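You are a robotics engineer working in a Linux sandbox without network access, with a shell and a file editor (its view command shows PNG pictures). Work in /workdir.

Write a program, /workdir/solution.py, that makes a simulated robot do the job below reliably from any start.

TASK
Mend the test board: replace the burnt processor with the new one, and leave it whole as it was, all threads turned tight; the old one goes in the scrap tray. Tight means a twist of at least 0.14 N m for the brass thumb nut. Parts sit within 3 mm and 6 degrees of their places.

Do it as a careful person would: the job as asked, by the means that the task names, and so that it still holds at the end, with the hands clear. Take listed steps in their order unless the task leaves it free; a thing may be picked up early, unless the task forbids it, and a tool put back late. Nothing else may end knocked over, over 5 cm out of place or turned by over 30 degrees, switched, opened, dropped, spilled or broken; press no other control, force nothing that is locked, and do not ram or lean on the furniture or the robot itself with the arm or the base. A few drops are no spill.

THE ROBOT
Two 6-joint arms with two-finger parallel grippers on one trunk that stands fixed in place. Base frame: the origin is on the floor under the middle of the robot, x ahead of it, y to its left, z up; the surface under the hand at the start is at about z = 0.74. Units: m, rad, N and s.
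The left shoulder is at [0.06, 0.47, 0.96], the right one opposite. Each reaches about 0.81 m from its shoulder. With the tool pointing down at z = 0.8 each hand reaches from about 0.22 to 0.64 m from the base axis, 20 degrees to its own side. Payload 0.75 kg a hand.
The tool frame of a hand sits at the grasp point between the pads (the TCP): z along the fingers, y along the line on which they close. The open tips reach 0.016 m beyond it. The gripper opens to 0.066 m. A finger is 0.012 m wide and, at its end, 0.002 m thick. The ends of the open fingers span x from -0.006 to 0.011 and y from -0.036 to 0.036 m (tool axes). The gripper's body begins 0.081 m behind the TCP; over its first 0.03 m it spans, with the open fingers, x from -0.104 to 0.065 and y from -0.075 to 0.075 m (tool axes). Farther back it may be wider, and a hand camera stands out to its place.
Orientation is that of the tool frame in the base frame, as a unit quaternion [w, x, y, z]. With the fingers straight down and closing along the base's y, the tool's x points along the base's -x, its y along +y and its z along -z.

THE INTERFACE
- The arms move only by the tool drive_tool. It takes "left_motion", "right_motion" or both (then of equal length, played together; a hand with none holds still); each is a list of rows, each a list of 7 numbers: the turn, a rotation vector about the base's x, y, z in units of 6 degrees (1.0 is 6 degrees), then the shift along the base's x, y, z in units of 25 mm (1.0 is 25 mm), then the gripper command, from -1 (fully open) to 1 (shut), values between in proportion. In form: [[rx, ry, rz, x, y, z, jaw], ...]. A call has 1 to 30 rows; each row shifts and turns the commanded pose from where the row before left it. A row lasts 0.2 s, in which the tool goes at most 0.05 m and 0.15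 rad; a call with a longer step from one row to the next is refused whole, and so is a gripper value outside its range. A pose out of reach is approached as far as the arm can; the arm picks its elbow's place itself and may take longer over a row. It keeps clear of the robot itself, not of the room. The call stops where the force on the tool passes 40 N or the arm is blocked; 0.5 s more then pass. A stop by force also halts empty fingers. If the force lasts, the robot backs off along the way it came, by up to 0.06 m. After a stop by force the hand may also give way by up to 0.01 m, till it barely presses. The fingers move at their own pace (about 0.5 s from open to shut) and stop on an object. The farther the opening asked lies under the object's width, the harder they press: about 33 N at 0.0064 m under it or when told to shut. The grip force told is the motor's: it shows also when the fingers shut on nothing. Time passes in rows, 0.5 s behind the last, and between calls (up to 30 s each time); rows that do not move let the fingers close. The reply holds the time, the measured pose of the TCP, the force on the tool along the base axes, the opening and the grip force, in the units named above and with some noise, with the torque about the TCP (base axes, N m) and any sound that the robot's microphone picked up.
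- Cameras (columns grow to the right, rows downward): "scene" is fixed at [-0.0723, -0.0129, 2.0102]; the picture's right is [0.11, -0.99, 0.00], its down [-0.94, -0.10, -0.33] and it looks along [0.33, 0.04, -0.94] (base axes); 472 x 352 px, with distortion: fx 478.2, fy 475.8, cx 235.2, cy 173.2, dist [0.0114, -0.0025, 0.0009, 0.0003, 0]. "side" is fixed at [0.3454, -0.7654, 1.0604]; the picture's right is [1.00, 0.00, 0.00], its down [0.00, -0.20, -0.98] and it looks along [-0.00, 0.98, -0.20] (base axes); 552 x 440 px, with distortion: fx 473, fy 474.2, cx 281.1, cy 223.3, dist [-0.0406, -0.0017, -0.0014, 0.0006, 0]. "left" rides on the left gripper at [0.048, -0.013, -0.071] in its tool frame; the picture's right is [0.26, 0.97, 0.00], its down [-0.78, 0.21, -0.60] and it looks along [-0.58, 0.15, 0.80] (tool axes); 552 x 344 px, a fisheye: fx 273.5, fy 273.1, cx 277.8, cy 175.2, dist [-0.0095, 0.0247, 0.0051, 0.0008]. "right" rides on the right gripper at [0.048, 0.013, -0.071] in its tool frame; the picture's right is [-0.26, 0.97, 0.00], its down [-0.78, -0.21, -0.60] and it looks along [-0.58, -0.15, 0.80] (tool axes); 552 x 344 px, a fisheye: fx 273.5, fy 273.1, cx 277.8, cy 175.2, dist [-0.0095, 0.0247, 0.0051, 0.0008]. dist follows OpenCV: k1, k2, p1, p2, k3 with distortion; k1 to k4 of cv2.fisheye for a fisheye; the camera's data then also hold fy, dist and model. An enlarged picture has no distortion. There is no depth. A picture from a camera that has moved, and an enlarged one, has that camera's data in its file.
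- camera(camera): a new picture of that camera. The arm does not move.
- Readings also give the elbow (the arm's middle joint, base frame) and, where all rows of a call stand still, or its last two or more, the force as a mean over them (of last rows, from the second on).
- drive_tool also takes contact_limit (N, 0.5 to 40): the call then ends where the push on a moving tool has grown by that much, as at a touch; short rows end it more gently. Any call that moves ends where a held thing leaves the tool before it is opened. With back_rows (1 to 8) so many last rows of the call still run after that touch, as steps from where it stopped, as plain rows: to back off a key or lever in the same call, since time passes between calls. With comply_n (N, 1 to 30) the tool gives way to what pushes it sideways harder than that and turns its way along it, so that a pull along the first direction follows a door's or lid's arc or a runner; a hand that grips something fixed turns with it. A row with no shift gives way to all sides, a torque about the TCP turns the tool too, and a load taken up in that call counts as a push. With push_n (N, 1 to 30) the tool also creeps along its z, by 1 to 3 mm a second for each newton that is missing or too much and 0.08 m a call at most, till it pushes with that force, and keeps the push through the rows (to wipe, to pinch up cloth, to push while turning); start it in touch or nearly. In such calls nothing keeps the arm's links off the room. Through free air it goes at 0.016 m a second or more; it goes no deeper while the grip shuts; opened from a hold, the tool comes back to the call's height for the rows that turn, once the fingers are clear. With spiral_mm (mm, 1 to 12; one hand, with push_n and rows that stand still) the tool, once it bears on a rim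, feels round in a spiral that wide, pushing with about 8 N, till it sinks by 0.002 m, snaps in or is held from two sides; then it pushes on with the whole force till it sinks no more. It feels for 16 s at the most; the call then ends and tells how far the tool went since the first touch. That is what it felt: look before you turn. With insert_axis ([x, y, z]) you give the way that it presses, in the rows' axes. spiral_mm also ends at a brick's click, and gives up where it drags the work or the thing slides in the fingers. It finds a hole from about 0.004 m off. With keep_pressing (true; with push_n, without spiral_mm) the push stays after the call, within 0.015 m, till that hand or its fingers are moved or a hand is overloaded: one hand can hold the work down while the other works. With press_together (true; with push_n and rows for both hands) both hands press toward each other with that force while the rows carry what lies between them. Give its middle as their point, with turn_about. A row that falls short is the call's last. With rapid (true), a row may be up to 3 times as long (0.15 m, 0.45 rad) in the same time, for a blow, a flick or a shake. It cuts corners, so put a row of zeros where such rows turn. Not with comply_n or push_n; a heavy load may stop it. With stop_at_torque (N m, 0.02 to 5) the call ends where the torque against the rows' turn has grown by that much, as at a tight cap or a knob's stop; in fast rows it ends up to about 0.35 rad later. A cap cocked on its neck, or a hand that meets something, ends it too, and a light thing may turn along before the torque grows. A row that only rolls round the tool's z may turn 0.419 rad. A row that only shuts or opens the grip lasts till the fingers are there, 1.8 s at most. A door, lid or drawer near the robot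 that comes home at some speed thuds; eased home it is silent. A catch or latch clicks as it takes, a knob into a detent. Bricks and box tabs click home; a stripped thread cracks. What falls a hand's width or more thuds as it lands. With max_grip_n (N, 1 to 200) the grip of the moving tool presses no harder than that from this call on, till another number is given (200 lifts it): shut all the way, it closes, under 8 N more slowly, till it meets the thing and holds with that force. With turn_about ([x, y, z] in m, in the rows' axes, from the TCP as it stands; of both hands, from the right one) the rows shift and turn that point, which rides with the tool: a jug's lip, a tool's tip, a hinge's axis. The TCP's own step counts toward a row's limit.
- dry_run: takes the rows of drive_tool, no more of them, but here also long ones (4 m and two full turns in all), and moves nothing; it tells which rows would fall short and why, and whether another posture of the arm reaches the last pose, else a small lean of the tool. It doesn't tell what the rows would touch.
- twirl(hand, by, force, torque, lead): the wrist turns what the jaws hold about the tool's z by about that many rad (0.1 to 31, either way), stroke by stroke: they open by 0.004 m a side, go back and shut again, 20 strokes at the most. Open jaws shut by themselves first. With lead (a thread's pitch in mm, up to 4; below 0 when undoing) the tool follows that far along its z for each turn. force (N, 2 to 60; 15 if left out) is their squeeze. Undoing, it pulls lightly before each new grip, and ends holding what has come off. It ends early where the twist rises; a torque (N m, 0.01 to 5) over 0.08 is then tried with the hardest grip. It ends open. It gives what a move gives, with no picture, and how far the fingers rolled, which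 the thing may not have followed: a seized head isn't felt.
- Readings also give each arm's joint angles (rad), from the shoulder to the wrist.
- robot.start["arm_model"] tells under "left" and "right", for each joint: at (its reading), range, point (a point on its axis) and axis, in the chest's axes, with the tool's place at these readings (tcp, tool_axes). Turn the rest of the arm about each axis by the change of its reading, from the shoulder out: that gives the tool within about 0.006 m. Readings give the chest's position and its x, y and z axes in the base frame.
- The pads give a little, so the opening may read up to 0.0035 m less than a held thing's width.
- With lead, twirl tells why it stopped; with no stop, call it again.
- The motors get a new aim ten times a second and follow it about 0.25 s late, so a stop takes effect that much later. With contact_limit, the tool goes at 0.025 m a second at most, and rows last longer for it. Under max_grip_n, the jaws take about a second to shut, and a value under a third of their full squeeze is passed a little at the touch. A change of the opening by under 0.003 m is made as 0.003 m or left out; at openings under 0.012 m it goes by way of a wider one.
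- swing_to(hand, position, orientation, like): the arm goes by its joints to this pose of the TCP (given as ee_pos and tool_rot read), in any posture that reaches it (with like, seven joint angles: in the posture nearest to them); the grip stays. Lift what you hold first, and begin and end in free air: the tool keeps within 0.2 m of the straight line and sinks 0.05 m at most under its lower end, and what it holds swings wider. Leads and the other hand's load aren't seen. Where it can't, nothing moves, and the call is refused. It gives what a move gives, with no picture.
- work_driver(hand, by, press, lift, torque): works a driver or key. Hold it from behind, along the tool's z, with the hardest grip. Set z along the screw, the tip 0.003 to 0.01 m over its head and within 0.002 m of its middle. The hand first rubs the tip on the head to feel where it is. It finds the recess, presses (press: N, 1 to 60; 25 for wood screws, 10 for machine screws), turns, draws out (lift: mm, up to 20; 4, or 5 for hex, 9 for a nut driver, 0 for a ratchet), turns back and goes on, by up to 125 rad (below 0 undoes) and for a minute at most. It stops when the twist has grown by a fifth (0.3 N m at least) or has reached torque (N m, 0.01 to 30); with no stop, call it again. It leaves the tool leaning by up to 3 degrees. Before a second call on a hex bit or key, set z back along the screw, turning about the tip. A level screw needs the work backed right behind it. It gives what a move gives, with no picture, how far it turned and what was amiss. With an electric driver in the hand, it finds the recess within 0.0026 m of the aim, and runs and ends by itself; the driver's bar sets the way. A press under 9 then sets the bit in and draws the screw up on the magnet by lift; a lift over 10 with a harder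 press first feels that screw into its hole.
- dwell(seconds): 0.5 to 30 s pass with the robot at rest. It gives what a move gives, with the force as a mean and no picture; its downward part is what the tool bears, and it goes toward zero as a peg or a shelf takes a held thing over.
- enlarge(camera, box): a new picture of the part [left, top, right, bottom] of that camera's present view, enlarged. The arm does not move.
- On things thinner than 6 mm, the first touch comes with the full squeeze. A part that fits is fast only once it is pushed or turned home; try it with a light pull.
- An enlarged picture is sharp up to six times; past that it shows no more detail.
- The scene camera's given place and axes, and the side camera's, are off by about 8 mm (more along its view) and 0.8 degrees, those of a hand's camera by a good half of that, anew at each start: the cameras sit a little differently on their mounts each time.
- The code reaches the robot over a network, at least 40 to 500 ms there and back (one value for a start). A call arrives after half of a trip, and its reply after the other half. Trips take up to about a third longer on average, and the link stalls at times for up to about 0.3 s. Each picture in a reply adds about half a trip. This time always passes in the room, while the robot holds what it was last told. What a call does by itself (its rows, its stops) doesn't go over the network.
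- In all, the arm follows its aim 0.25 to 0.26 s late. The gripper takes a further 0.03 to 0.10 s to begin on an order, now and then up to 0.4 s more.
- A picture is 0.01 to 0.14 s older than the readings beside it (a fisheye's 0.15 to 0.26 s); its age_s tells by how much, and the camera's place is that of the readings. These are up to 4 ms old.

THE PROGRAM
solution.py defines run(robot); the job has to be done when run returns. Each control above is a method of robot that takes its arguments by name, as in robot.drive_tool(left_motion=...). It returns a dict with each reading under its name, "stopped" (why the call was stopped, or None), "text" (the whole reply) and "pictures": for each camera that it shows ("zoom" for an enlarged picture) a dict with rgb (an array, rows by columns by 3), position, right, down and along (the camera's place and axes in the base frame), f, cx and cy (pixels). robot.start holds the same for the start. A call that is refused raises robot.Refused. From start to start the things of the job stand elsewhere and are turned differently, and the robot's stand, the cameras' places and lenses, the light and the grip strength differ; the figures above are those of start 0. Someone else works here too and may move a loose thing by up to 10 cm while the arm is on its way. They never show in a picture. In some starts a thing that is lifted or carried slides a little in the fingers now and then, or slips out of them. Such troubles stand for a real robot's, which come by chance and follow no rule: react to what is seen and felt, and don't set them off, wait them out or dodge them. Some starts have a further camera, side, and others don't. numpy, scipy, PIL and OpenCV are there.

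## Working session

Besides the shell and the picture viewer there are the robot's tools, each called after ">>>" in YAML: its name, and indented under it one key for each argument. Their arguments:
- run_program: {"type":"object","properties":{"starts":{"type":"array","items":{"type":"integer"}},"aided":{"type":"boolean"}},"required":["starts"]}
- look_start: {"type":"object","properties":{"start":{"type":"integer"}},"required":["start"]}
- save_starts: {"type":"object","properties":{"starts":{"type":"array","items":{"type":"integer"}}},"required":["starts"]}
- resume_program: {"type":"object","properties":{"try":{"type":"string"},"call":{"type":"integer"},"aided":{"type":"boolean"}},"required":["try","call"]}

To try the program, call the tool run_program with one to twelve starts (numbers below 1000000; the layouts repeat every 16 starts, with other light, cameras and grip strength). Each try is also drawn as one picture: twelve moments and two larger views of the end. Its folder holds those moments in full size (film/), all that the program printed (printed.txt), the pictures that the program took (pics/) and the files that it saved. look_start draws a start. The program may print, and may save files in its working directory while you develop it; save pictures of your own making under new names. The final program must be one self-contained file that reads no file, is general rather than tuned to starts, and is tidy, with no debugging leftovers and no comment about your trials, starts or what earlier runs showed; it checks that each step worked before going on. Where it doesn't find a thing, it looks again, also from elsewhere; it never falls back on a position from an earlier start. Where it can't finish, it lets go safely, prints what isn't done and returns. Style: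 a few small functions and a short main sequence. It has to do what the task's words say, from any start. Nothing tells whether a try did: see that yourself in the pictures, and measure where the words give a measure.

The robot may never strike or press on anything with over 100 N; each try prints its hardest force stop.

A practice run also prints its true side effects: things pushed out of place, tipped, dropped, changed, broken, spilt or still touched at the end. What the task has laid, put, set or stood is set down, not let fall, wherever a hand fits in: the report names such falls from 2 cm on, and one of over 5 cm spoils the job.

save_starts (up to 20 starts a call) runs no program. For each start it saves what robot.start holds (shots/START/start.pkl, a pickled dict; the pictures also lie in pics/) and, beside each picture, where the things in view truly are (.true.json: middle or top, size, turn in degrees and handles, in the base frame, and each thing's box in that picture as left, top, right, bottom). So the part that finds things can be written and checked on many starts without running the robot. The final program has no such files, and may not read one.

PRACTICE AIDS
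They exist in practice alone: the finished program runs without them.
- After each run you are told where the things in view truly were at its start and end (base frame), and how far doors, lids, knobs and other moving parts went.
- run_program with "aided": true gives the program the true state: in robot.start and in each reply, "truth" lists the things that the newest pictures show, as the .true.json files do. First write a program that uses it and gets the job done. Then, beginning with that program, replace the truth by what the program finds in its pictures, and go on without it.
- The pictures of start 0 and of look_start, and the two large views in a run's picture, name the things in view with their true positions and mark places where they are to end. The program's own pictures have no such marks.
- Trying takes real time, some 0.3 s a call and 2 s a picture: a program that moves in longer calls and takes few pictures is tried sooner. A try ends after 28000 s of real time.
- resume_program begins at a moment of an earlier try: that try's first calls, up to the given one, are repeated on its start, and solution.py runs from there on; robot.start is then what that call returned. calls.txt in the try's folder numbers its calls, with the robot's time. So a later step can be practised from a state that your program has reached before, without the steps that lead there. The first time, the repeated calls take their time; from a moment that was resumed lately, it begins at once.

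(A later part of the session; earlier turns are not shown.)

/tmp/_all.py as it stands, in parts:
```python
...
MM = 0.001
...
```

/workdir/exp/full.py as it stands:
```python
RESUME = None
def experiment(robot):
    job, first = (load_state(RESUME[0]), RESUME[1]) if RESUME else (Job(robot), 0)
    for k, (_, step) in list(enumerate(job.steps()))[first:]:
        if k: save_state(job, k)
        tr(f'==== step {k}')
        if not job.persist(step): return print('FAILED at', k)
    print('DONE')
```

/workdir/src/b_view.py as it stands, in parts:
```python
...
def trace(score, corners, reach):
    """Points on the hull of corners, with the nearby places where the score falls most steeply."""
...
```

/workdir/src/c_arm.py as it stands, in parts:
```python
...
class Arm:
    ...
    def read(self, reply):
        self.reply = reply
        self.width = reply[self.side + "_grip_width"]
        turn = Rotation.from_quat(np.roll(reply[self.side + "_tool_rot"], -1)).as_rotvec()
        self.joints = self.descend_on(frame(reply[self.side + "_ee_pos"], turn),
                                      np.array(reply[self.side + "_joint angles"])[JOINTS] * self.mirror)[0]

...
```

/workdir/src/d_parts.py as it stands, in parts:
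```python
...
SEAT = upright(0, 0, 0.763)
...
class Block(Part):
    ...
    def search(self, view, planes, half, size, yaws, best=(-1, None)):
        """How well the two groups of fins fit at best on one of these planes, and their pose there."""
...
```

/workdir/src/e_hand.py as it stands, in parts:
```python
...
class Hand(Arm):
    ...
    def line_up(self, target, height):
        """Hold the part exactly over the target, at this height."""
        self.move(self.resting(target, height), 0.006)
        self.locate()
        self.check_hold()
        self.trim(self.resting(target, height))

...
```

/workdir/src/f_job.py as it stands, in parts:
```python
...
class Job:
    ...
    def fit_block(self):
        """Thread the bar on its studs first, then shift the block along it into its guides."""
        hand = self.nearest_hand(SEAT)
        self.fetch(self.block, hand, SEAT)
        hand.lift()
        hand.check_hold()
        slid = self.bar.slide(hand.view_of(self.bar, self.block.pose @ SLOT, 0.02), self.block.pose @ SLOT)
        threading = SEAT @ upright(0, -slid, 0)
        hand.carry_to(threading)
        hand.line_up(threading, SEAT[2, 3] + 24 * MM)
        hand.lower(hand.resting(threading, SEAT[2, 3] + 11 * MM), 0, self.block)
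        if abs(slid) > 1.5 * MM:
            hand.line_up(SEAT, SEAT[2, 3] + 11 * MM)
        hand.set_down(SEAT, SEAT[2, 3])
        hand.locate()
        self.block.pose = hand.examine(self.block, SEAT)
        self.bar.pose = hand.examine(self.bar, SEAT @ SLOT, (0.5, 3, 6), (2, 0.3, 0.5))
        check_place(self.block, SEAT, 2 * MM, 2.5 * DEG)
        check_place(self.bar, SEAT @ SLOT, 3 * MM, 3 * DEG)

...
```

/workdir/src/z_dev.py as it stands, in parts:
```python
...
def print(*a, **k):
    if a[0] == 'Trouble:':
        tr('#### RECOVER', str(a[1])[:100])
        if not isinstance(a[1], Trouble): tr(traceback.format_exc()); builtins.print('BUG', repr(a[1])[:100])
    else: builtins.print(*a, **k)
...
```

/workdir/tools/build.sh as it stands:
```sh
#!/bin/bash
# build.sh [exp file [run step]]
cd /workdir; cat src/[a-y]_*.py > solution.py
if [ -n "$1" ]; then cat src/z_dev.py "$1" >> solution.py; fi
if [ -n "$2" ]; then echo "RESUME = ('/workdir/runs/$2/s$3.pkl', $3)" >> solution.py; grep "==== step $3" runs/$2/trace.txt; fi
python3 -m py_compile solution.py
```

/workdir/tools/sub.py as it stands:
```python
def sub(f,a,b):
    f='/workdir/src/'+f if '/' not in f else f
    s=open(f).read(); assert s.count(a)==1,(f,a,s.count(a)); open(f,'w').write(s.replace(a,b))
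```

```bash
cd /workdir && grep -B7 "RECOVER the clamp bar" runs/078_start277/trace.txt runs/078_start278/trace.txt -h | cut -c1-200; grep -h "fit: clamp bar" runs/07[78]*/trace.txt | cut -c1-150
```

```text
 569 trim: 8 calls, miss [-0.3  0.2 -1.5]
 573 sink: -0.8,1.2,6.8 -1.9,2.0,3.0 -0.7,0.3,1.5 1.1,-1.4,0.6 F2.3
 573 lower: l [ 0.9 -4.8 67.3] y-90.1 t179.7 F[ 1.  -1.2  2.3] w57.4 g32.6 off [ 1.1 -1.4  0.6]
 580 sink: 0.1,-0.2,13.3 -0.4,0.2,11.7 -0.5,0.3,9.2 -0.1,-0.4,8.1 -0.2,-0.4,6.0 -0.1,-0.5,6.0 0.5,-1.3,6.1 F12.9
 580 lower: l [ 0.4 -4.3 55.8] y-90.3 t179.6 F[ 0.5 -0.4 12.9] w57.4 g32.6 off [ 0.5 -1.3  0.1]
 586 fit: finned block [ 0.4 -0.9 23.1] y-0.0 t1.3 d[ 0.4 -0.9  0.1] m0.88 of 1 T:(0,0,23 y0 t0)
 587 fit: clamp bar [ 1.3 -1.9 41.8] y0.1 t2.3 d[ 1.3 -1.9 12.8] m0.70 of 1 T:(0,2,44 y0 t0)
 587 #### RECOVER the clamp bar does not sit in its place
--
 626 trim: 8 calls, miss [-0.5 -0.2 -1.6]
 628 sink: -2.6,-2.9,4.2 -1.3,-1.6,0.1 F1.6
 628 lower: r [-2.2 -1.  67. ] y89.9 t178.6 F[3.7 4.1 1.6] w57.3 g33.1 off [-1.3 -1.6  0.1]
 635 sink: -2.5,-3.3,10.9 -1.6,-1.5,9.4 -0.2,0.1,7.3 -0.2,0.2,5.7 -0.0,0.1,4.8 0.1,0.3,4.5 0.1,0.4,4.5 F11.4
 635 lower: r [-0.8  1.5 54.4] y90.0 t177.8 F[ 4.6  7.5 11.4] w57.3 g33.2 off [ 0.1  0.4 -1.5]
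 641 fit: finned block [-0.6 -0.2 22.9] y-0.1 t0.9 d[-0.6 -0.2 -0.1] m0.81 of 1 T:(0,0,23 y0 t0)
 642 fit: clamp bar [ 0.5  0.2 39.6] y-0.4 t0.6 d[ 0.5  0.2 10.6] m0.72 of 1 T:(0,-3,44 y0 t0)
 642 #### RECOVER the clamp bar does not sit in its place
--
 698 lower: r [-2.4  1.5 66.4] y89.9 t177.8 F[-13.6 -14.6  -0.5] w57.4 g33.1 off [-1.7 -1.6  0.6]
 702 fit: finned block [-1.1  0.6 30.9] y0.1 t0.2 d[-0.  0. -0.] m0.71 of 15 T:(-1,1,31 y0 t0)
 702 check_hold: [ 2.3  0.4 31.2] tilt [-1.2 -1.5]
 715 sink: -1.7,-1.9,11.5 -0.9,-1.4,9.4 -0.8,0.1,6.0 -0.7,0.1,6.0 -0.1,0.6,6.0 0.1,0.6,5.9 -0.0,0.6,6.0 F7.8
 715 lower: r [-0.5  2.1 54.4] y89.9 t178.0 F[-6.  -6.6  7.8] w57.4 g32.8 off [-0.   0.6 -0. ]
 721 fit: finned block [-0.1  0.4 23.2] y-0.0 t0.9 d[-0.1  0.4  0.2] m0.85 of 1 T:(0,0,23 y0 t0)
 722 fit: clamp bar [ 1.   1.6 39.7] y-0.2 t0.9 d[ 1.   1.6 10.7] m0.61 of 1 T:(0,-2,44 y0 t0)
 722 #### RECOVER the clamp bar does not sit in its place
--
 773 check_hold: [-0.7  0.3 28.3] tilt [-0.4 -1. ]
 780 sink: -1.3,-1.6,6.7 -2.0,-2.1,2.3 -0.3,-0.5,0.3 F2.4
 780 lower: r [-0.9 -1.1 63.2] y90.1 t178.8 F[ -8.8 -11.2   2.4] w57.3 g32.7 off [-0.3 -0.5  0.3]
 787 sink: -1.3,-0.8,11.9 -1.2,-1.2,9.3 -0.1,-0.0,8.2 0.0,0.2,6.3 0.1,0.5,5.5 0.1,0.8,5.6 0.2,0.8,5.5 F6.7
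 787 lower: r [-0.2 -0.2 51.2] y90.1 t178.7 F[-12.6 -12.3   6.7] w57.3 g33.0 off [ 0.2  0.8 -0.5]
 793 fit: finned block [ 0.2  0.9 23.2] y-0.0 t1.1 d[0.2 0.9 0.2] m0.85 of 1 T:(0,0,23 y0 t0)
 794 fit: clamp bar [ 0.7  1.8 39.7] y0.1 t0.9 d[ 0.7  1.8 10.7] m0.53 of 1 T:(0,-2,44 y0 t0)
 794 #### RECOVER the clamp bar does not sit in its place
 642 fit: clamp bar [ 1.  -0.5 28.9] y-0.2 t0.6 d[ 1.  -0.5 -0.1] m0.52 of 1 T:(1,-1,29 y0 t0)
 584 fit: clamp bar [ 0.6 -0.1 28.5] y0.1 t1.1 d[ 0.6 -0.1 -0.5] m0.62 of 1 T:(0,0,29 y0 t0)
 594 fit: clamp bar [ 0.8  0.5 28.4] y-0.1 t1.1 d[ 0.8  0.5 -0.6] m0.57 of 1 T:(0,0,29 y0 t0)
 575 fit: clamp bar [ 1.1 -0.1 27. ] y0.1 t1.9 d[ 1.1 -0.1 -2. ] m0.65 of 1 T:(0,-1,29 y0 t0)
 638 fit: clamp bar [ 1.1 -0.5 28.8] y0.2 t0.9 d[ 1.1 -0.5 -0.2] m0.63 of 1 T:(1,-1,29 y0 t0)
 573 fit: clamp bar [ 0.8 -0.8 30.9] y-0.3 t2.8 d[ 0.8 -0.8  1.9] m0.45 of 1 T:(0,-1,29 y0 t0)
 560 fit: clamp bar [ 0.5 -0.5 28.8] y0.2 t0.4 d[ 0.5 -0.5 -0.2] m0.71 of 1 T:(1,-1,29 y0 t0)
 578 fit: clamp bar [ 0.7 -0.2 28.4] y-0.3 t1.2 d[ 0.7 -0.2 -0.6] m0.49 of 1 T:(0,0,29 y0 t0)
 617 fit: clamp bar [ 1.  -0.3 29.3] y0.2 t0.0 d[ 1.  -0.3  0.3] m0.61 of 1 T:(0,0,29 y0 t0)
 653 fit: clamp bar [ 1.3  0.2 27.6] y-0.6 t2.2 d[ 1.3  0.2 -1.4] m0.52 of 1 T:(1,-1,29 y0 t0)
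 676 fit: clamp bar [ 0.9 -0.2 28.8] y0.0 t0.6 d[ 0.9 -0.2 -0.2] m0.71 of 1 T:(1,0,29 y0 t0)
 575 fit: clamp bar [ 1.2 -0.1 27.2] y-0.0 t1.8 d[ 1.2 -0.1 -1.8] m0.58 of 1 T:(1,-1,29 y0 t0)
 602 fit: clamp bar [ 0.5  0.2 27.8] y0.3 t1.3 d[ 0.5  0.2 -1.2] m0.65 of 1 T:(0,1,29 y1 t0)
 614 fit: clamp bar [ 0.4 -0.5 29. ] y0.0 t0.2 d[ 0.4 -0.5 -0. ] m0.73 of 1 T:(1,-1,29 y0 t0)
 656 fit: clamp bar [ 1.4 -0.5 28.1] y-0.0 t1.3 d[ 1.4 -0.5 -0.9] m0.49 of 1 T:(1,-1,29 y0 t0)
 719 fit: clamp bar [ 0.1 -0.3 29.3] y0.2 t0.2 d[ 0.1 -0.3  0.3] m0.66 of 1 T:(0,0,29 y0 t0)
 579 fit: clamp bar [ 1.1  0.5 28. ] y-0.5 t1.4 d[ 1.1  0.5 -1. ] m0.54 of 1 T:(1,0,29 y0 t0)
 697 fit: clamp bar [ 1.  -0.1 28.6] y-0.2 t0.8 d[ 1.  -0.1 -0.4] m0.72 of 1 T:(1,0,29 y0 t0)
 584 fit: clamp bar [ 0.7 -0.6 30.1] y-0.1 t0.5 d[ 0.7 -0.6  1.1] m0.68 of 1 T:(1,-1,29 y0 t0)
 648 fit: clamp bar [ 0.9 -0.4 28.4] y0.1 t0.7 d[ 0.9 -0.4 -0.6] m0.71 of 1 T:(1,-1,29 y0 t0)
 587 fit: clamp bar [ 1.3 -1.9 41.8] y0.1 t2.3 d[ 1.3 -1.9 12.8] m0.70 of 1 T:(0,2,44 y0 t0)
 677 fit: clamp bar [ 1.2  0.2 26.7] y-0.1 t0.9 d[ 1.2  0.2 -2.3] m0.52 of 1 T:(1,0,29 y0 t0)
 642 fit: clamp bar [ 0.5  0.2 39.6] y-0.4 t0.6 d[ 0.5  0.2 10.6] m0.72 of 1 T:(0,-3,44 y0 t0)
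 722 fit: clamp bar [ 1.   1.6 39.7] y-0.2 t0.9 d[ 1.   1.6 10.7] m0.61 of 1 T:(0,-2,44 y0 t0)
 794 fit: clamp bar [ 0.7  1.8 39.7] y0.1 t0.9 d[ 0.7  1.8 10.7] m0.53 of 1 T:(0,-2,44 y0 t0)
 874 fit: clamp bar [ 0.7 -0.1 27.5] y-0.2 t1.5 d[ 0.7 -0.1 -1.5] m0.72 of 1 T:(1,1,29 y0 t0)
 588 fit: clamp bar [ 1.4 -0.1 27.8] y-0.2 t1.8 d[ 1.4 -0.1 -1.2] m0.68 of 1 T:(1,-1,29 y0 t0)
```

```bash
cd /workdir && cat src/d_parts.py
```

```text
# ---------------------------------------------------------------- the parts

BAR_TOP = 0.778
STUD_TOP = 0.784
STUDS = [upright(0, 0.06, BAR_TOP), upright(0, -0.06, BAR_TOP)]
SOCKET = upright(0, 0, 0.759)
SEAT = upright(0, 0, 0.763)
SLOT = frame((0, 0, 6 * MM))
TRAY_FLOOR = 0.744
LANE = -0.064  # the x at which the processors pass the studs
FIXTURES = [cuboid(length, width, TABLE, top) + (x, y, 0) for x, y, length, width, top in (
    (0, 0, 4, 4, TABLE), (0, 0, 0.2, 0.2, 0.746), (0, 0, PCB_SIDE, PCB_SIDE, PCB),  # bench, plate, circuit board
    (-0.067, 0, 0.019, 0.148, 0.762), (0.056, 0, 0.012, 0.1, 0.764), (0.077, 0, 0.024, 0.156, 0.776),  # its fittings
    *((x, y, 0.011, 0.011, 0.771) for x in (-0.029, 0.029) for y in (-0.029, 0.029)),  # the block's guides
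    *((0, y, 0.006, 0.006, STUD_TOP) for y in (-0.06, 0.06)))]


def on_board(pose):
    return abs(pose[:2, 3]).max() < 0.11


def on_stud(pose):
    return min(apart(pose, stud) for stud in STUDS) < 5 * MM


def log_colours(rgb):
    return 100 * np.moveaxis(np.log(np.maximum(rgb, 0) + 10), -1, 0)


def greenness(rgb):
    red, green, blue = log_colours(rgb)
    return np.maximum(green - np.maximum(red, blue), 0)


def yellowness(rgb):
    red, green, blue = log_colours(rgb)
    return np.maximum(np.minimum(red, green) - blue, 0)


def brassiness(rgb):
    """Yellowness that allows for glare, in which brass turns pale."""
    return yellowness(rgb) * np.interp(rgb[..., :2].min(-1), (200, 240), (1, 3))


def lightness(rgb):
    return log_colours(rgb).mean(0)


def steepness(rgb, sigma):
    return np.max([np.hypot(*np.gradient(blurred(colour, sigma))) for colour in log_colours(rgb)], 0)


def best_match(image, pattern):
    """How well a pattern fits an image at best, and the row and column of its middle there."""
    scores = cv2.matchTemplate(np.float32(image), np.float32(pattern), cv2.TM_CCOEFF_NORMED)
    _, top, _, (col, row) = cv2.minMaxLoc(scores)
    return top, (row + pattern.shape[0] // 2, col + pattern.shape[1] // 2)


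class Part:
    """A loose thing. Its frame lies in the middle of its underside; pose is where it was last seen.

    A fallen one is tipped about its y axis: by a quarter turn it lies on its side, by half a turn on its head.
    To be seen, each kind gives sight(), and faces whose outlines are fitted to its tint, at a grain per pixel.
    To be taken, it gives grips (the tool's poses in its frame), its width there, and the opening to come with.
    """
    centre = np.eye(4)
    depth = stout = sink = 0.0
    leeway, headroom, least_match, signs = 3.5 * MM, 14 * MM, 0.5, [1]
    sway, tilts = 8, [(0, 0, 0), (0.4, 0, 0), (-0.4, 0, 0), (0, 0.4, 0), (0, -0.4, 0)]

    def __init__(self, name, pose):
        self.name, self.pose = name, pose
        self.misses, self.decoys = Counter(), []

    def solids(self, pose):
        return [carry(pose, self.body)]

    def ground(self, pose=None):
        """The place on which it rests."""
        corners = carry(self.pose if pose is None else pose, self.body)
        return upright(*(corners.min(0) + corners.max(0))[:2] / 2, max(corners[:, 2].min(), TABLE))

    def tipping(self):
        return 0.0

    def tipped(self, place, tipping):
        """Its pose when it rests with its centre over this place."""
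        pose = place @ frame(turn=(0, tipping, 0)) @ inv(self.centre)
        return raised(pose, place[2, 3] - carry(pose, self.body)[:, 2].min())

    def laid(self, place):
        return self.tipped(place, self.tipping())

    def handicap(self, choice):
        return self.misses[choice]

    def route(self, target):
        """To and from the board it goes round a corner: not over the tray, and squarely over the board's edge."""
        near, far = sorted((self.pose[:2, 3], target[:2, 3]), key=norm)
        corner = nudged(target, np.r_[(min(near[0], far[0]), near[1]) - target[:2, 3], 0])
        return [corner, target] if on_board(self.pose) != on_board(target) else [target]

    def singled_out(self, view):
        return view

    def patches(self, view, places, tint, level, size):
        """The poses of the patches that have a colour, and about this size, both below and above the part's middle."""
        mask = np.all([blurred(tint(view.flatten(places + (0, 0, self.middle + up))), 1.0) > level
                       for up in {-self.depth, self.depth}], 0)
        return [pose for pose, length, width, fill in blobs(mask, places, 5, self.stout)
                if abs(length - size[0]) < size[2] and abs(width - size[1]) < size[2] and fill > 0.6]

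    def fit(self, view, pose, spread, axes, hidden):
        """The pose at which the part's edges fit the picture, within a spread along some axes, and how well they do."""
        def moved(x):
            return axes @ frame(x[:3], x[3:]) @ inv(axes) @ pose

        view = view.scaled(norm(pose[:3, 3] - view.pose[:3, 3]) / view.focus[0] / self.grain)
        score = blurred(self.tint(self.singled_out(view).rgb), 1.0)
        score[cv2.dilate(view.silhouette(hidden), np.ones((7, 7))) > 0] = np.nan
        x, match = fit_outlines([sign * score for sign, _ in zip(cycle(self.signs), self.faces)],
                                lambda x: [view.project(carry(moved(x), face)) for face in self.faces],
                                np.multiply(spread, [MM] * 3 + [DEG] * 3), self.reaches)
        return moved(x), match


class Nut(Part):
    head, boss = cylinder(10.75 * MM, 8 * MM, 21 * MM), cylinder(5.5 * MM, 0, 8 * MM)
    centre = frame((0, 0, 14.5 * MM))
    body = np.r_[head, boss]
    middle, depth, top, radius = 14 * MM, 5 * MM, 21 * MM, 11 * MM
    grain, reaches = 0.25 * MM, (12, 7, 4, 2)
    outline = np.array([[0.0, 0.0]])
    width, opening, least_match = 20.5 * MM, 34 * MM, 0.38
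    stout, sway, tilts = 7 * MM, 2, [(0, 0, 0)]
    leans, topple = np.radians([37, 47]), np.pi / 2

    def __init__(self, name, pose, tray):
        super().__init__(name, pose)
        self.tray = tray

    def tint(self, rgb):
        return np.minimum(yellowness(rgb), 50) if self.lies() else rgb[..., :2].min(-1) - rgb[..., 2]

    def lies(self):
        return self.tipping() == np.pi / 2

    def tipping(self):
        return round(tilt_of(self.pose) / (np.pi / 2)) * np.pi / 2

    @property
    def faces(self):
        return [self.head, self.boss if self.lies() else self.head[24:] if self.tipping() else self.head[:24]]

    @property
    def sink(self):
        return 5 * MM if self.tipping() else 0.0

    @property
    def grips(self):
        if self.lies():
            return [self.grip(np.pi / 2, yaw * DEG, lean * DEG) for yaw in (0, 180, 90, 270) for lean in (0, 25, -25)]
        return [self.grip(self.tipping(), yaw * DEG) for yaw in range(0, 360, 45)]

    def handicap(self, choice):
        """A lying nut is taken aslant, or by its ends, only where there is no room beside it."""
        return self.misses[choice] + self.lies() * (0.7 * (choice % 3 > 0) + 1.2 * (choice > 5))

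    def grip(self, tipping, yaw=0.0, lean=0.0):
        """The grip round the head in which the tool points down when the nut is tipped by this angle."""
        offset = (-3 * MM, 0, -11.5 * MM) if tipping else (0, 0, -9 * MM)
        middle = self.centre @ frame(turn=(0, -tipping, 0)) @ downward(0, 0, 0, yaw)
        return middle @ frame(turn=(0, lean, 0)) @ frame(offset)

    def singled_out(self, view):
        """The picture without the tray, which is as yellow as the nut."""
        return view.without(view.silhouette(self.tray.solids(self.tray.pose)) > 0)

    def attitude(self, view, spot):
        """An upright nut shows its plain top; a fallen one is told by its silhouette."""
        face = lightness(view.flatten(grid(raised(spot, self.top), 6 * MM, MM / 4)))
        if on_stud(spot) or np.percentile(np.hypot(*np.gradient(blurred(face, 1))), 95) < 5.3:
            return spot
        near = view.silhouette([carry(spot, cylinder(17 * MM, 0, self.top))])
        mask = near & (blurred(yellowness(view.rgb), 1.5) > 20)
        middle = np.argwhere(mask).mean(0)

        def likeness(pose):
            drawn = view.silhouette([carry(pose, self.head), carry(pose, self.boss)])
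            drawn = np.roll(drawn, np.rint(middle - np.argwhere(drawn).mean(0)).astype(int), (0, 1))
            return (mask & drawn).sum() / (mask | drawn).sum()

        lying = [self.tipped(spot @ upright(0, 0, 0, yaw) @ frame((2.5 * MM, 0, 0)), np.pi / 2)
                 for yaw in np.arange(36) * 10 * DEG]
        return max([self.tipped(spot, np.pi), *lying], key=likeness)

    def sight(self, view, places):
        view = self.singled_out(view)
        return [self.attitude(view, upright(*patch[:3, 3], yaw_of(self.pose)))
                for patch in self.patches(view, places, brassiness, 35, (0.023, 0.021, 0.009))]


class Tray(Part):
    body = cuboid(0.110, 0.085, 0, 22 * MM)
    faces = [body]
    middle, depth, top, radius = 13 * MM, 7 * MM, 22 * MM, 70 * MM
    grain, reaches, stout = 0.8 * MM, (12, 7, 4, 2), 45 * MM
    tint = staticmethod(yellowness)

    def sight(self, view, places):
        return self.patches(view, places, lambda rgb: yellowness(rgb) + 2 * greenness(rgb), 40, (0.109, 0.084, 0.016))


class Chip(Part):
    """At yaw 0 its gold corner lies toward -x, +y, as it does in the socket."""
    rim = np.array([[x, y, z] for z in (0, 1.6)
                    for x, y in ((1, 1), (-0.5, 1), (-1, 0.5), (-1, -1), (1, -1))]) * (18.85, 18.85, 1) * MM
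    lid = np.concatenate([cylinder(3.6 * MM, 1.6 * MM, 4.1 * MM)[::2] + corner
                          for corner in cuboid(22 * MM, 22 * MM, 0, 0)[:4]])
    back = cuboid(37.7 * MM, 37.7 * MM, 0, 1.6 * MM)
    body = cuboid(38 * MM, 38 * MM, 0, 4.4 * MM)
    middle, top, radius = 1.6 * MM, 4.4 * MM, 27 * MM
    grain, reaches, signs = 0.18 * MM, (18, 10, 5, 2), [1, -1]
    outline = body[:4, :2] * 0.7
    sink, leeway, headroom = 5 * MM, 2 * MM, 8 * MM
    leans, topple = np.radians([42, 62]), np.pi
    tint = staticmethod(greenness)

    def __init__(self, name, pose, burnt):
        super().__init__(name, pose)
        self.burnt = burnt

    def tipping(self):
        return np.pi * (tilt_of(self.pose) > 60 * DEG)

    @property
    def faces(self):
        return [self.back] if self.tipping() else [self.rim, self.lid]

    @property
    def width(self):
        """It is held by its lid, or by its rim when it lies upside down."""
        return (36.6 if self.tipping() else 28) * MM

    @property
    def opening(self):
        return (44 if self.tipping() else 32.5) * MM

    @property
    def grips(self):
        return [self.grip(self.tipping(), yaw * DEG, lean * DEG) for yaw in (0, 90, 180, 270) for lean in (0, 30, -30)]

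    def handicap(self, choice):
        """It is taken aslant only where there is no room above it."""
        return self.misses[choice] + (choice % 3 > 0)

    def grip(self, tipping, yaw=0.0, lean=0.0):
        """The grip in which the tool points down when the processor is tipped by this angle."""
        tips = frame((-7 * MM * np.sin(tipping), 0, self.middle), (0, -tipping, 0)) @ downward(0, 0, 0, yaw)
        return tips @ frame(turn=(0, lean, 0)) @ frame(((10 * np.sin(lean) - 3) * MM, 0, -TIP))

    def route(self, target):
        """It goes between the guides and along the memory slots, rather than high over a stud."""
        ends = np.clip([self.pose[1, 3], target[1, 3]], -0.06, 0.06)
        bends = [nudged(target, (LANE - target[0, 3], y - target[1, 3], 0)) for y in ends]
        passes_stud = np.ptp(ends) > 0.02 and max(self.pose[0, 3], target[0, 3]) > LANE
        return [*bends, target] if passes_stud else [target]

    def scorched(self, view, pose):
        """A burnt lid is darker than the green rim round it, a new one brighter."""
        rim = view.flatten(grid(raised(pose, self.middle), 18 * MM, MM / 2))
        lid = view.flatten(grid(raised(pose, self.top), 12 * MM, MM))
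        green = rim[greenness(rim) >= np.percentile(greenness(rim), 75)]
        return np.percentile(lid[..., 1], 20) < 0.9 * np.median(green[:, 1])

    def keyed(self, view, pose):
        """The pose turned by the quarters that put the gold corner where it is seen."""
        def gold(turned):
            corner = grid(turned @ frame((-0.015, 0.015, MM)), 4 * MM, MM / 2)
            return np.percentile(yellowness(view.flatten(corner)), 90)

        return max((pose @ upright(0, 0, 0, quarter * np.pi / 2) for quarter in range(4)), key=gold)

    def sight(self, view, places):
        """Upside down, both processors are green all over."""
        found = []
        for level in (14, 8):
            for pose in self.patches(view, places, greenness, level, (0.038, 0.035, 0.011)):
                if np.median(greenness(view.flatten(grid(raised(pose, self.top), 9 * MM, MM)))) > 14:
                    yaw = yaw_of(self.pose) + wrapped(yaw_of(pose) - yaw_of(self.pose), np.pi / 2)
                    found.append(self.tipped(upright(*pose[:3, 3], yaw), np.pi))
                elif self.scorched(view, pose) == self.burnt:
                    found.append(self.keyed(view, pose))
            if found:
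                break
        return found


class Block(Part):
    """At yaw 0 its fins and the slot for the bar run along y."""
    faces = [cuboid(1.3 * MM, 58 * MM, 34 * MM, 34 * MM)[:4] + (side * (7.7 + 3.44 * fin) * MM, 0, 0)
             for side in (-1, 1) for fin in range(7)]
    body = cuboid(58 * MM, 58 * MM, 0, 34 * MM)
    middle, top, radius = 34 * MM, 34 * MM, 41 * MM
    grain, reaches, least_match = 0.22 * MM, (5, 3, 2), 0.62
    grips = [downward(0, 0, 32 * MM, yaw) @ frame((-2.5 * MM, 0, 0)) for yaw in (-np.pi / 2, np.pi / 2)]
    outline = np.r_[body[:4, :2], [[0, 0.06], [0, -0.06], [0, 0]]]
    width, opening = 57.4 * MM, OPEN
    tint = staticmethod(lightness)

    def solids(self, pose):
        return [carry(pose, self.body), carry(pose @ SLOT, Bar.body)]

    def sight(self, view, places):
        """Look for the fins' tops at their last height, then higher and lower, and from close by also tilted."""
        size, step = spacing(places), 0.05 * (view.pose[2, 3] - 0.78)
        ups = sorted(np.arange(-6, 7) * step, key=abs) if step < 0.02 else [0]
        top = upright(*places.mean((0, 1)) + (0, 0, self.top), yaw_of(self.pose))
        best = self.search(view, [raised(top, up) for up in ups if TABLE + self.top - step < top[2, 3] + up < 0.825],
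                           len(places) // 2 * size, size, np.arange(-90, 90, 1.5))
        if best[0] < 0.7 and step < 0.02:
            tilted = [raised(best[1], up, (view.pose - best[1])[:3, 3]) @ frame(turn=np.multiply(tilt, share))
                      for up, share, tilt in product(ups, (0.5, 1, 1.5), self.tilts[1:])]
            best = self.search(view, tilted, 0.062, size, (-3, 0, 3), best)
        return [best[1] @ frame((0, 0, -self.top))] if best[0] > 0.35 else []

    def search(self, view, planes, half, size, yaws, best=(-1, None)):
        """How well the two groups of fins fit at best on one of these planes, and their pose there."""
        across, along = (np.arange(-(reach // size), reach // size + 1) * size for reach in (0.017, 0.034))
        x, y = np.meshgrid(across, along, indexing="ij")
        group = np.float32(np.cos(x * 2 * np.pi / (3.44 * MM)) * (abs(x) < 0.013) * (abs(y) < 0.029))
        middle, shift = round(half / size), round(0.018 / size)
        for plane in planes:
            light = lightness(view.flatten(grid(plane, half, size)))
            ridges = np.clip(blurred(light, 0.3 * MM / size) - blurred(light, 1.4 * MM / size), -15, 15)
            for yaw in yaws:
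                turned = cv2.warpAffine(ridges, cv2.getRotationMatrix2D((middle, middle), -yaw, 1), ridges.shape)
                scores = cv2.matchTemplate(grainy(turned, 1), group, cv2.TM_CCOEFF_NORMED)
                scores = blurred(cv2.dilate(scores, np.ones((9, 17))), 3)
                _, score, _, (col, row) = cv2.minMaxLoc(np.minimum(scores[:-2 * shift], scores[2 * shift:]))
                if score > best[0]:
                    offset = (np.array([row + shift, col]) + np.array(group.shape) // 2 - middle) * size
                    best = score, plane @ upright(0, 0, 0, yaw * DEG) @ frame((*offset, 0))
            if best[0] > 0.7:
                break
        return best


class Bar(Part):
    """It rides loosely in the block's slot."""
    body = cuboid(13 * MM, 136 * MM, 0, 9 * MM)
    faces = [body]
    top, radius = 9 * MM, 69 * MM
    grain, reaches, least_match = 0.35 * MM, (12, 7, 4, 2), 0.25

    def tint(self, rgb):
        return -log_colours(rgb).max(0)

    def slide(self, view, pose):
        """How far it lies along the slot from this pose, told by the edges of its ends and holes."""
        places = grid(np.eye(4), 0.096, MM / 4)[358:411]
        flat = view.flatten(carry(pose @ frame((0, 0, self.top)), places))
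        edges = np.minimum(steepness(flat, 2.5), 6) * cv2.erode(np.uint8(flat.any(-1)), np.ones((13, 13)))
        x, y, _ = np.moveaxis(abs(places[12:-12, 104:-104]), -1, 0) / MM
        likeness, place = best_match(edges, np.exp(-np.minimum(abs(y - 68), abs(np.hypot(x, y - 60) - 2.7)) ** 2))
        if likeness < 0.35:
            raise Trouble(f"the {self.name} is not in its slot")
        return places[place][1]


def free_room(view, places):
    """For each place, how far it lies inside the bare mat round the board."""
    flat = view.flatten(places)
    _, labels = cv2.connectedComponents(np.uint8((steepness(flat, 1.0) < 3.5) & flat.any(-1)), connectivity=4)
    beside = labels[abs(abs(places[..., :2]).max(-1) - 0.115) < 0.008]
    mat = cv2.morphologyEx((labels == np.bincount(beside[beside > 0]).argmax()).astype(np.uint8),
                           cv2.MORPH_CLOSE, np.ones((3, 3)))
    return depths(np.pad(mat, 1))[1:-1, 1:-1] * spacing(places)
```

```bash
cd /workdir && awk '$1>=590 && $1<=875' runs/078_start278/trace.txt | grep -v "set_aside\|find:" | cut -c1-190; echo; awk '$1>=548 && $1<=580' runs/078_start277/trace.txt | cut -c1-190
```

```text
 601 sink: 0.4,-0.9,21.8 -0.4,-1.5,18.0 -1.4,-1.3,14.6 -0.8,0.5,13.0 -0.3,1.0,12.5 -0.1,1.5,12.0 -0.1,-0.5,9.1 -0.2,-1.8,6.0 -0.5,-1.7,2.9 0.5,0.7,1.3 -0.3,-0.7,-1.3 F1.8
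 601 lower: r [-160.    41.8   31. ] y90.5 t179.3 F[ -5.5 -12.4   1.8] w65.8 g0.2 off [-0.3 -0.7 -1.3]
 602 close_on: r [-159.8   41.7   30.8] y90.5 t179.3 F[-4.8 -7.8  4. ] w57.3 g33.0
 604 fit: finned block [-161.    38.    21.1] y0.3 t0.8 d[-0.1 -0.1 -0.4] m0.84 of 15 T:(-160,38,22 y0 t1)
 604 check_hold: [ 1.7 -0.1 30.9] tilt [0.6 0.3]
 605 slide: 0.5 at [-160.9   38.    27.1] y0.3 t0.8 T:(-160,40,29 y0 t1)
 607 fit: finned block [-161.4   37.    24.2] y0.3 t1.0 d[ 0.  0. -0.] m0.84 of 15 T:(-160,37,24 y0 t1)
 607 check_hold: [ 1.7 -0.1 30.9] tilt [0.7 0.3]
 614 fit: finned block [-0.3 -2.5 52.7] y0.1 t2.2 d[ 0.  -0.1 -0.1] m0.77 of 15 T:(0,-3,51 y0 t2)
 614 check_hold: [ 1.8 -0.1 31. ] tilt [0.6 0.3]
 618 fit: finned block [-2.2 -3.5 41.6] y0.1 t1.9 d[ 0.  -0.1 -0. ] m0.76 of 15 T:(-2,-4,41 y0 t2)
 618 check_hold: [ 1.8 -0.2 31.1] tilt [0.5 0.4]
 626 trim: 8 calls, miss [-0.5 -0.2 -1.6]
 628 sink: -2.6,-2.9,4.2 -1.3,-1.6,0.1 F1.6
 628 lower: r [-2.2 -1.  67. ] y89.9 t178.6 F[3.7 4.1 1.6] w57.3 g33.1 off [-1.3 -1.6  0.1]
 635 sink: -2.5,-3.3,10.9 -1.6,-1.5,9.4 -0.2,0.1,7.3 -0.2,0.2,5.7 -0.0,0.1,4.8 0.1,0.3,4.5 0.1,0.4,4.5 F11.4
 635 lower: r [-0.8  1.5 54.4] y90.0 t177.8 F[ 4.6  7.5 11.4] w57.3 g33.2 off [ 0.1  0.4 -1.5]
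 641 fit: finned block [-0.6 -0.2 22.9] y-0.1 t0.9 d[-0.6 -0.2 -0.1] m0.81 of 1 T:(0,0,23 y0 t0)
 642 fit: clamp bar [ 0.5  0.2 39.6] y-0.4 t0.6 d[ 0.5  0.2 10.6] m0.72 of 1 T:(0,-3,44 y0 t0)
 642 #### RECOVER the clamp bar does not sit in its place
 657 fit: finned block [-0.4  0.4 23.6] y-0.1 t1.2 d[ 0.1 -0.5  1.2] m0.87 of 25 T:(0,0,23 y0 t0)
 663 fit: finned block [-0.5 -0.5 23.9] y-0.0 t0.5 d[-0.1 -0.9  0.3] m0.74 of 1 T:(0,0,23 y0 t0)
 678 sink: -1.4,-1.7,19.5 -1.7,-0.9,14.3 -0.1,0.5,13.6 -1.1,-0.7,9.5 -1.1,-0.6,9.2 -0.9,0.1,9.1 -0.6,-1.5,6.6 -0.9,-1.3,4.4 -0.3,-0.2,1.8 -0.8,-0.7,-1.5 F2.2
 678 lower: r [-1.7  0.8 54.5] y89.9 t177.7 F[-13.2 -12.9   2.2] w65.9 g0.0 off [-0.8 -0.7 -1.5]
 679 close_on: r [-1.   1.5 54.6] y89.9 t177.3 F[-11.5 -12.    1.2] w57.4 g33.0
 681 fit: finned block [-2.2 -1.7 46.1] y-0.0 t0.2 d[ 0.   0.7 -0.6] m0.74 of 15 T:(-2,-2,46 y0 t0)
 681 check_hold: [ 2.3  0.5 31.2] tilt [-1.2 -1.6]
 682 slide: -1.8 at [-2.1 -1.7 52.1] y-0.0 t0.2 T:(-1,-3,54 y0 t0)
 684 fit: finned block [-3.  -2.8 49.1] y-0.0 t0.2 d[ 0.1  0.1 -0. ] m0.71 of 15 T:(-3,-3,49 y0 t1)
 684 check_hold: [ 2.3  0.4 31.2] tilt [-1.1 -1.4]
 689 fit: finned block [ 1.   2.3 56.2] y-0.1 t1.3 d[-0.1 -0.   0. ] m0.73 of 15 T:(1,2,56 y0 t1)
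 689 check_hold: [ 2.3  0.5 31.2] tilt [-1.1 -1.5]
 693 fit: finned block [-3.  -1.2 42.7] y-0.1 t0.3 d[ 0. -0. -0.] m0.73 of 15 T:(-3,-1,42 y0 t1)
 693 check_hold: [ 2.3  0.4 31.2] tilt [-1.2 -1.5]
 698 sink: -1.6,-1.3,4.4 -1.7,-1.6,0.6 F-0.5
 698 lower: r [-2.4  1.5 66.4] y89.9 t177.8 F[-13.6 -14.6  -0.5] w57.4 g33.1 off [-1.7 -1.6  0.6]
 702 fit: finned block [-1.1  0.6 30.9] y0.1 t0.2 d[-0.  0. -0.] m0.71 of 15 T:(-1,1,31 y0 t0)
 702 check_hold: [ 2.3  0.4 31.2] tilt [-1.2 -1.5]
 715 sink: -1.7,-1.9,11.5 -0.9,-1.4,9.4 -0.8,0.1,6.0 -0.7,0.1,6.0 -0.1,0.6,6.0 0.1,0.6,5.9 -0.0,0.6,6.0 F7.8
 715 lower: r [-0.5  2.1 54.4] y89.9 t178.0 F[-6.  -6.6  7.8] w57.4 g32.8 off [-0.   0.6 -0. ]
 721 fit: finned block [-0.1  0.4 23.2] y-0.0 t0.9 d[-0.1  0.4  0.2] m0.85 of 1 T:(0,0,23 y0 t0)
 722 fit: clamp bar [ 1.   1.6 39.7] y-0.2 t0.9 d[ 1.   1.6 10.7] m0.61 of 1 T:(0,-2,44 y0 t0)
 722 #### RECOVER the clamp bar does not sit in its place
 737 fit: finned block [-0.2  0.6 23.6] y-0.1 t1.1 d[-0.1 -0.1  0.9] m0.91 of 1 T:(0,0,23 y0 t0)
 743 fit: finned block [-0.1 -0.3 24. ] y-0.1 t0.5 d[ 0.1 -0.9  0.4] m0.75 of 1 T:(0,0,23 y0 t0)
 757 sink: -1.3,-1.1,20.8 -1.8,-1.6,13.7 0.5,0.8,12.4 0.7,1.0,10.8 -0.9,-0.8,8.9 -0.4,-0.7,6.1 -0.1,-0.4,5.9 0.1,0.1,3.9 -0.6,-0.7,1.7 -0.1,-0.2,1.5 -0.7,-0.9,-0.7 F2.4
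 757 lower: r [-1.2  0.9 55.3] y89.8 t177.4 F[1.  1.9 2.4] w65.9 g0.1 off [-0.7 -0.9 -0.7]
 759 close_on: r [-1.5 -1.6 51.7] y90.1 t177.8 F[-4.5 -5.4  0.6] w57.3 g33.3
 761 fit: finned block [-2.7 -2.4 46.5] y-0.0 t0.2 d[ 0.3 -0.1 -0.5] m0.75 of 15 T:(-2,-2,47 y0 t0)
 761 check_hold: [-0.7  0.3 28.3] tilt [-0.4 -1. ]
 762 slide: -0.5 at [-2.7 -2.4 52.5] y-0.0 t0.2 T:(-1,-2,54 y0 t0)
 764 fit: finned block [-3.7 -3.5 50.8] y-0.0 t0.0 d[-0.  0.  0.] m0.76 of 15 T:(-3,-3,51 y0 t1)
 764 check_hold: [-0.7  0.3 28.3] tilt [-0.4 -1. ]
 769 fit: finned block [-0.9 -0.6 51.1] y-0.1 t0.9 d[-0. -0.  0.] m0.76 of 15 T:(-1,-1,51 y0 t1)
 769 check_hold: [-0.7  0.3 28.3] tilt [-0.4 -1. ]
 773 fit: finned block [-1.2 -0.4 44.6] y0.3 t0.5 d[-0. -0.  0.] m0.77 of 15 T:(-1,0,44 y0 t0)
 773 check_hold: [-0.7  0.3 28.3] tilt [-0.4 -1. ]
 780 sink: -1.3,-1.6,6.7 -2.0,-2.1,2.3 -0.3,-0.5,0.3 F2.4
 780 lower: r [-0.9 -1.1 63.2] y90.1 t178.8 F[ -8.8 -11.2   2.4] w57.3 g32.7 off [-0.3 -0.5  0.3]
 787 sink: -1.3,-0.8,11.9 -1.2,-1.2,9.3 -0.1,-0.0,8.2 0.0,0.2,6.3 0.1,0.5,5.5 0.1,0.8,5.6 0.2,0.8,5.5 F6.7
 787 lower: r [-0.2 -0.2 51.2] y90.1 t178.7 F[-12.6 -12.3   6.7] w57.3 g33.0 off [ 0.2  0.8 -0.5]
 793 fit: finned block [ 0.2  0.9 23.2] y-0.0 t1.1 d[0.2 0.9 0.2] m0.85 of 1 T:(0,0,23 y0 t0)
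 794 fit: clamp bar [ 0.7  1.8 39.7] y0.1 t0.9 d[ 0.7  1.8 10.7] m0.53 of 1 T:(0,-2,44 y0 t0)
 794 #### RECOVER the clamp bar does not sit in its place
 809 fit: finned block [ 0.3  1.1 23.6] y-0.0 t1.2 d[-0.1  0.   1. ] m0.88 of 1 T:(0,0,23 y0 t0)
 815 fit: finned block [ 0.3  0.4 24. ] y0.0 t0.5 d[ 0.  -0.8  0.4] m0.73 of 1 T:(0,0,23 y0 t0)
 827 sink: -2.1,-1.6,19.2 -1.6,-1.2,14.0 -0.6,-0.2,12.9 -0.1,-0.2,9.5 -0.3,-0.4,6.9 0.1,-0.0,6.8 0.0,-0.3,5.2 0.0,-0.4,4.7 -0.7,-0.8,2.0 -0.3,-0.8,-0.3 F1.5
 827 lower: r [-0.5  1.6 55.7] y89.8 t176.9 F[4.7 5.  1.5] w65.9 g0.1 off [-0.3 -0.8 -0.3]
 828 close_on: r [-0.6  1.5 55.3] y89.8 t176.9 F[3.9 3.9 3.3] w57.4 g32.8
 830 fit: finned block [-2.2 -2.1 45.5] y0.1 t0.7 d[-0.   0.4 -1.2] m0.74 of 15 T:(-2,-2,47 y0 t0)
 830 check_hold: [ 1.9  0.7 32.4] tilt [-1.1 -2.1]
 831 slide: -0.5 at [-2.2 -2.2 51.5] y0.1 t0.7 T:(-1,-2,55 y0 t0)
 833 fit: finned block [-2.9 -2.4 49. ] y0.1 t0.6 d[ 0.   0.1 -0. ] m0.73 of 15 T:(-3,-3,50 y0 t0)
 833 check_hold: [ 1.8  0.7 32.4] tilt [-1.  -2.1]
 838 fit: finned block [-2.5 -3.  45.9] y0.0 t0.3 d[-0.  -0.1  0. ] m0.73 of 15 T:(-2,-3,46 y0 t1)
 838 check_hold: [ 1.9  0.7 32.4] tilt [-1.  -2.1]
 842 fit: finned block [-1.8 -0.7 42.9] y-0.3 t0.1 d[-0. -0.  0.] m0.75 of 15 T:(-1,-1,43 y0 t1)
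 842 check_hold: [ 1.9  0.7 32.4] tilt [-1.1 -2.1]
 855 trim: 13 calls, miss [0.7 1.1 3.2]
 860 sink: -0.6,-0.7,9.4 -1.4,-1.4,4.9 -0.3,-0.2,1.5 -0.2,-0.1,1.3 -1.1,-0.8,-1.0 F-0.9
 860 lower: r [-1.5  0.9 65.5] y89.7 t178.1 F[-14.1 -14.9  -0.9] w57.4 g33.2 off [-1.1 -0.8 -1. ]
 867 sink: -1.4,-2.6,10.9 -0.2,-0.7,8.7 -0.6,-0.2,6.3 -0.4,0.1,6.2 0.1,0.5,6.3 0.3,0.5,6.1 0.3,0.4,6.1 F10.0
 867 lower: r [-0.1  1.7 55.4] y89.7 t177.8 F[ 3.8  2.5 10. ] w57.4 g32.9 off [0.3 0.4 0.1]
 873 fit: finned block [ 0.   0.7 23. ] y-0.1 t1.0 d[0.  0.7 0. ] m0.84 of 1 T:(0,0,23 y0 t0)
 874 fit: clamp bar [ 0.7 -0.1 27.5] y-0.2 t1.5 d[ 0.7 -0.1 -1.5] m0.72 of 1 T:(1,1,29 y0 t0)
 874 ==== step 7

 548 slide: 0.5 at [-156.5   27.    31.7] y-0.4 t0.3 T:(-156,27,31 y0 t0)
 550 fit: finned block [-156.3   26.5   26. ] y-0.4 t0.5 d[-0. -0. -0.] m0.93 of 4 T:(-156,27,26 y0 t0)
 550 check_hold: [ 3.  -0.  32.6] tilt [-0.1  0.3]
 557 fit: finned block [-0.2  2.1 48.8] y0.2 t0.1 d[ 0.1 -0.2 -0.2] m0.81 of 15 T:(0,2,49 y0 t1)
 557 check_hold: [ 2.8  0.1 32.8] tilt [0.2 0. ]
 561 fit: finned block [-0.5  0.2 43.5] y0.0 t0.3 d[-0.  0.  0.] m0.81 of 15 T:(-1,1,43 y0 t1)
 561 check_hold: [ 2.8  0.1 32.7] tilt [0.2 0. ]
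 569 trim: 8 calls, miss [-0.3  0.2 -1.5]
 573 sink: -0.8,1.2,6.8 -1.9,2.0,3.0 -0.7,0.3,1.5 1.1,-1.4,0.6 F2.3
 573 lower: l [ 0.9 -4.8 67.3] y-90.1 t179.7 F[ 1.  -1.2  2.3] w57.4 g32.6 off [ 1.1 -1.4  0.6]
 580 sink: 0.1,-0.2,13.3 -0.4,0.2,11.7 -0.5,0.3,9.2 -0.1,-0.4,8.1 -0.2,-0.4,6.0 -0.1,-0.5,6.0 0.5,-1.3,6.1 F12.9
 580 lower: l [ 0.4 -4.3 55.8] y-90.3 t179.6 F[ 0.5 -0.4 12.9] w57.4 g32.6 off [ 0.5 -1.3  0.1]
```

```bash
cd /workdir && cat > /tmp/k.py <<'E'
import re,glob,numpy as np
from collections import defaultdict
E=defaultdict(list); cross=[]
for f in sorted(glob.glob('runs/0[67]*/trace.txt')):
    step=None; lines=open(f).read().split('\n'); pend=None
    for i,l in enumerate(lines):
        m=re.search(r'==== step (\d+)',l)
        if m: step=int(m[1])
        if ' sink:' in l:
            P=np.array([[float(x) for x in p.split(',')] for p in l.split('sink:')[1].split()[:-1]])
            if len(P)==0: continue
            for k,p in enumerate(P):
                if k==0 or P[k-1][2]-p[2]>0.8: E[k].append(np.hypot(*p[:2]))
            if step==6 and len(P)<9 and re.search(r'lower: \w \[\s*\S+\s+\S+\s+6\d\.',lines[i+1]) and P[0][2]<12 and P[-1][2]<1.5:
                k=np.argmax(P[:,2]<4); pend=(f[5:17],k,np.hypot(*P[k][:2]).round(1),np.hypot(*P[max(k-1,0)][:2]).round(1))
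        m=re.search(r'fit: (FAIL )?clamp bar \[\s*\S+\s+\S+\s+([\d.]+)',l)
        if m and pend: cross.append(pend+(float(m[2])<34,)); pend=None
for k in range(10): print(k,len(E[k]),np.percentile(E[k],[50,90,99]).round(1))
print(len(cross),[c for c in cross if not c[-1]])
print(sorted([(c[2],c[3]) for c in cross if c[-1]])[-25:])
E
python3 /tmp/k.py
```

```text
0 1780 [0.9 2.2 3.8]
1 1657 [1.1 2.3 3.3]
2 1412 [0.8 1.7 2.6]
3 1133 [0.6 1.4 2.4]
4 763 [0.6 1.4 2.7]
5 575 [0.6 1.5 2.7]
6 543 [0.7 1.6 3.3]
7 497 [0.7 1.8 2.8]
8 458 [0.8 1.7 2.9]
9 292 [0.8 1.6 2.7]
46 [('078_start277', np.int64(1), np.float64(2.8), np.float64(1.4), False), ('078_start278', np.int64(1), np.float64(2.1), np.float64(3.9), False), ('078_start278', np.int64(1), np.float64(2.3), np.float64(2.1), False), ('078_start278', np.int64(1), np.float64(2.9), np.float64(2.1), False)]
[(np.float64(0.8), np.float64(2.6)), (np.float64(0.9), np.float64(0.6)), (np.float64(0.9), np.float64(0.8)), (np.float64(0.9), np.float64(1.3)), (np.float64(0.9), np.float64(1.3)), (np.float64(1.0), np.float64(1.2)), (np.float64(1.1), np.float64(1.1)), (np.float64(1.1), np.float64(2.1)), (np.float64(1.2), np.float64(0.7)), (np.float64(1.2), np.float64(0.7)), (np.float64(1.2), np.float64(1.3)), (np.float64(1.2), np.float64(1.5)), (np.float64(1.3), np.float64(1.1)), (np.float64(1.3), np.float64(1.8)), (np.float64(1.3), np.float64(2.6)), (np.float64(1.4), np.float64(1.4)), (np.float64(1.4), np.float64(2.4)), (np.float64(1.6), np.float64(1.0)), (np.float64(1.6), np.float64(1.9)), (np.float64(1.8), np.float64(1.3)), (np.float64(1.8), np.float64(1.8)), (np.float64(2.1), np.float64(1.1)), (np.float64(2.2), np.float64(0.7)), (np.float64(2.4), np.float64(2.4)), (np.float64(3.3), np.float64(1.8))]
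```

```bash
cd /workdir && cat > /tmp/s.py <<'E'
exec(open('/workdir/tools/sub.py').read())
sub('f_job.py','hand.line_up(threading, SEAT[2, 3] + 24 * MM)','hand.line_up(threading, SEAT[2, 3] + 30 * MM)')
E
python3 /tmp/s.py; tools/build.sh exp/full.py; awk '$1>=700 && $1<=716' runs/078_start269/trace.txt | cut -c1-200;  awk '$1>=625 && $1<=640' runs/078_start263/trace.txt | cut -c1-200
```

```text
 703 fit: left nut [-0.7 61.1 54. ] y174.7 t0.6 d[-0.2  0.2 -0.2] m0.94 of 1 T:(0,61,54 y-39 t1) (-95,-156,0 y167 t0)
 703 check_hold: [-0.6  0.1 23.4] tilt [ 1.4 -0.1]
 711 sink: -1.5,1.1,12.5 -2.0,1.5,10.2 0.5,0.2,8.5 0.8,-0.7,7.2 1.3,-0.7,5.9 1.3,-0.7,5.8 1.5,-0.5,5.8 F14.3
 711 lower: l [ 1.5 59.5 67.2] y129.5 t178.1 F[-3.1  1.7 14.3] w20.2 g33.2 off [ 1.5 -0.5 -0.2]
 712 roll: q-2.88 lag 17 T0.15 z66.8 w20.2
 714 comes_off: True l [ 0.1 56.4 71.5] y157.8 t178.1 F[ 7.8 -4.7 -6.3] w20.2 g33.6
 714 #### RECOVER the left nut does not catch its thread
 627 fit: left nut [-59.  149.1  -0.9] y-0.0 t0.3 d[-0.9  0.6 -0.9] m0.95 of 1 T:(-59,149,0 y151 t0) (-74,-148,0 y161 t0)
 633 fit: FAIL left nut [-59.  149.1  -0.9] y-0.0 t0.0 d[0. 0. 0.] m0.00 of 1 T:(-6,145,0 y201 t180) (-74,-148,0 y161 t0)
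 633 #### RECOVER the left nut is not as it should be
```

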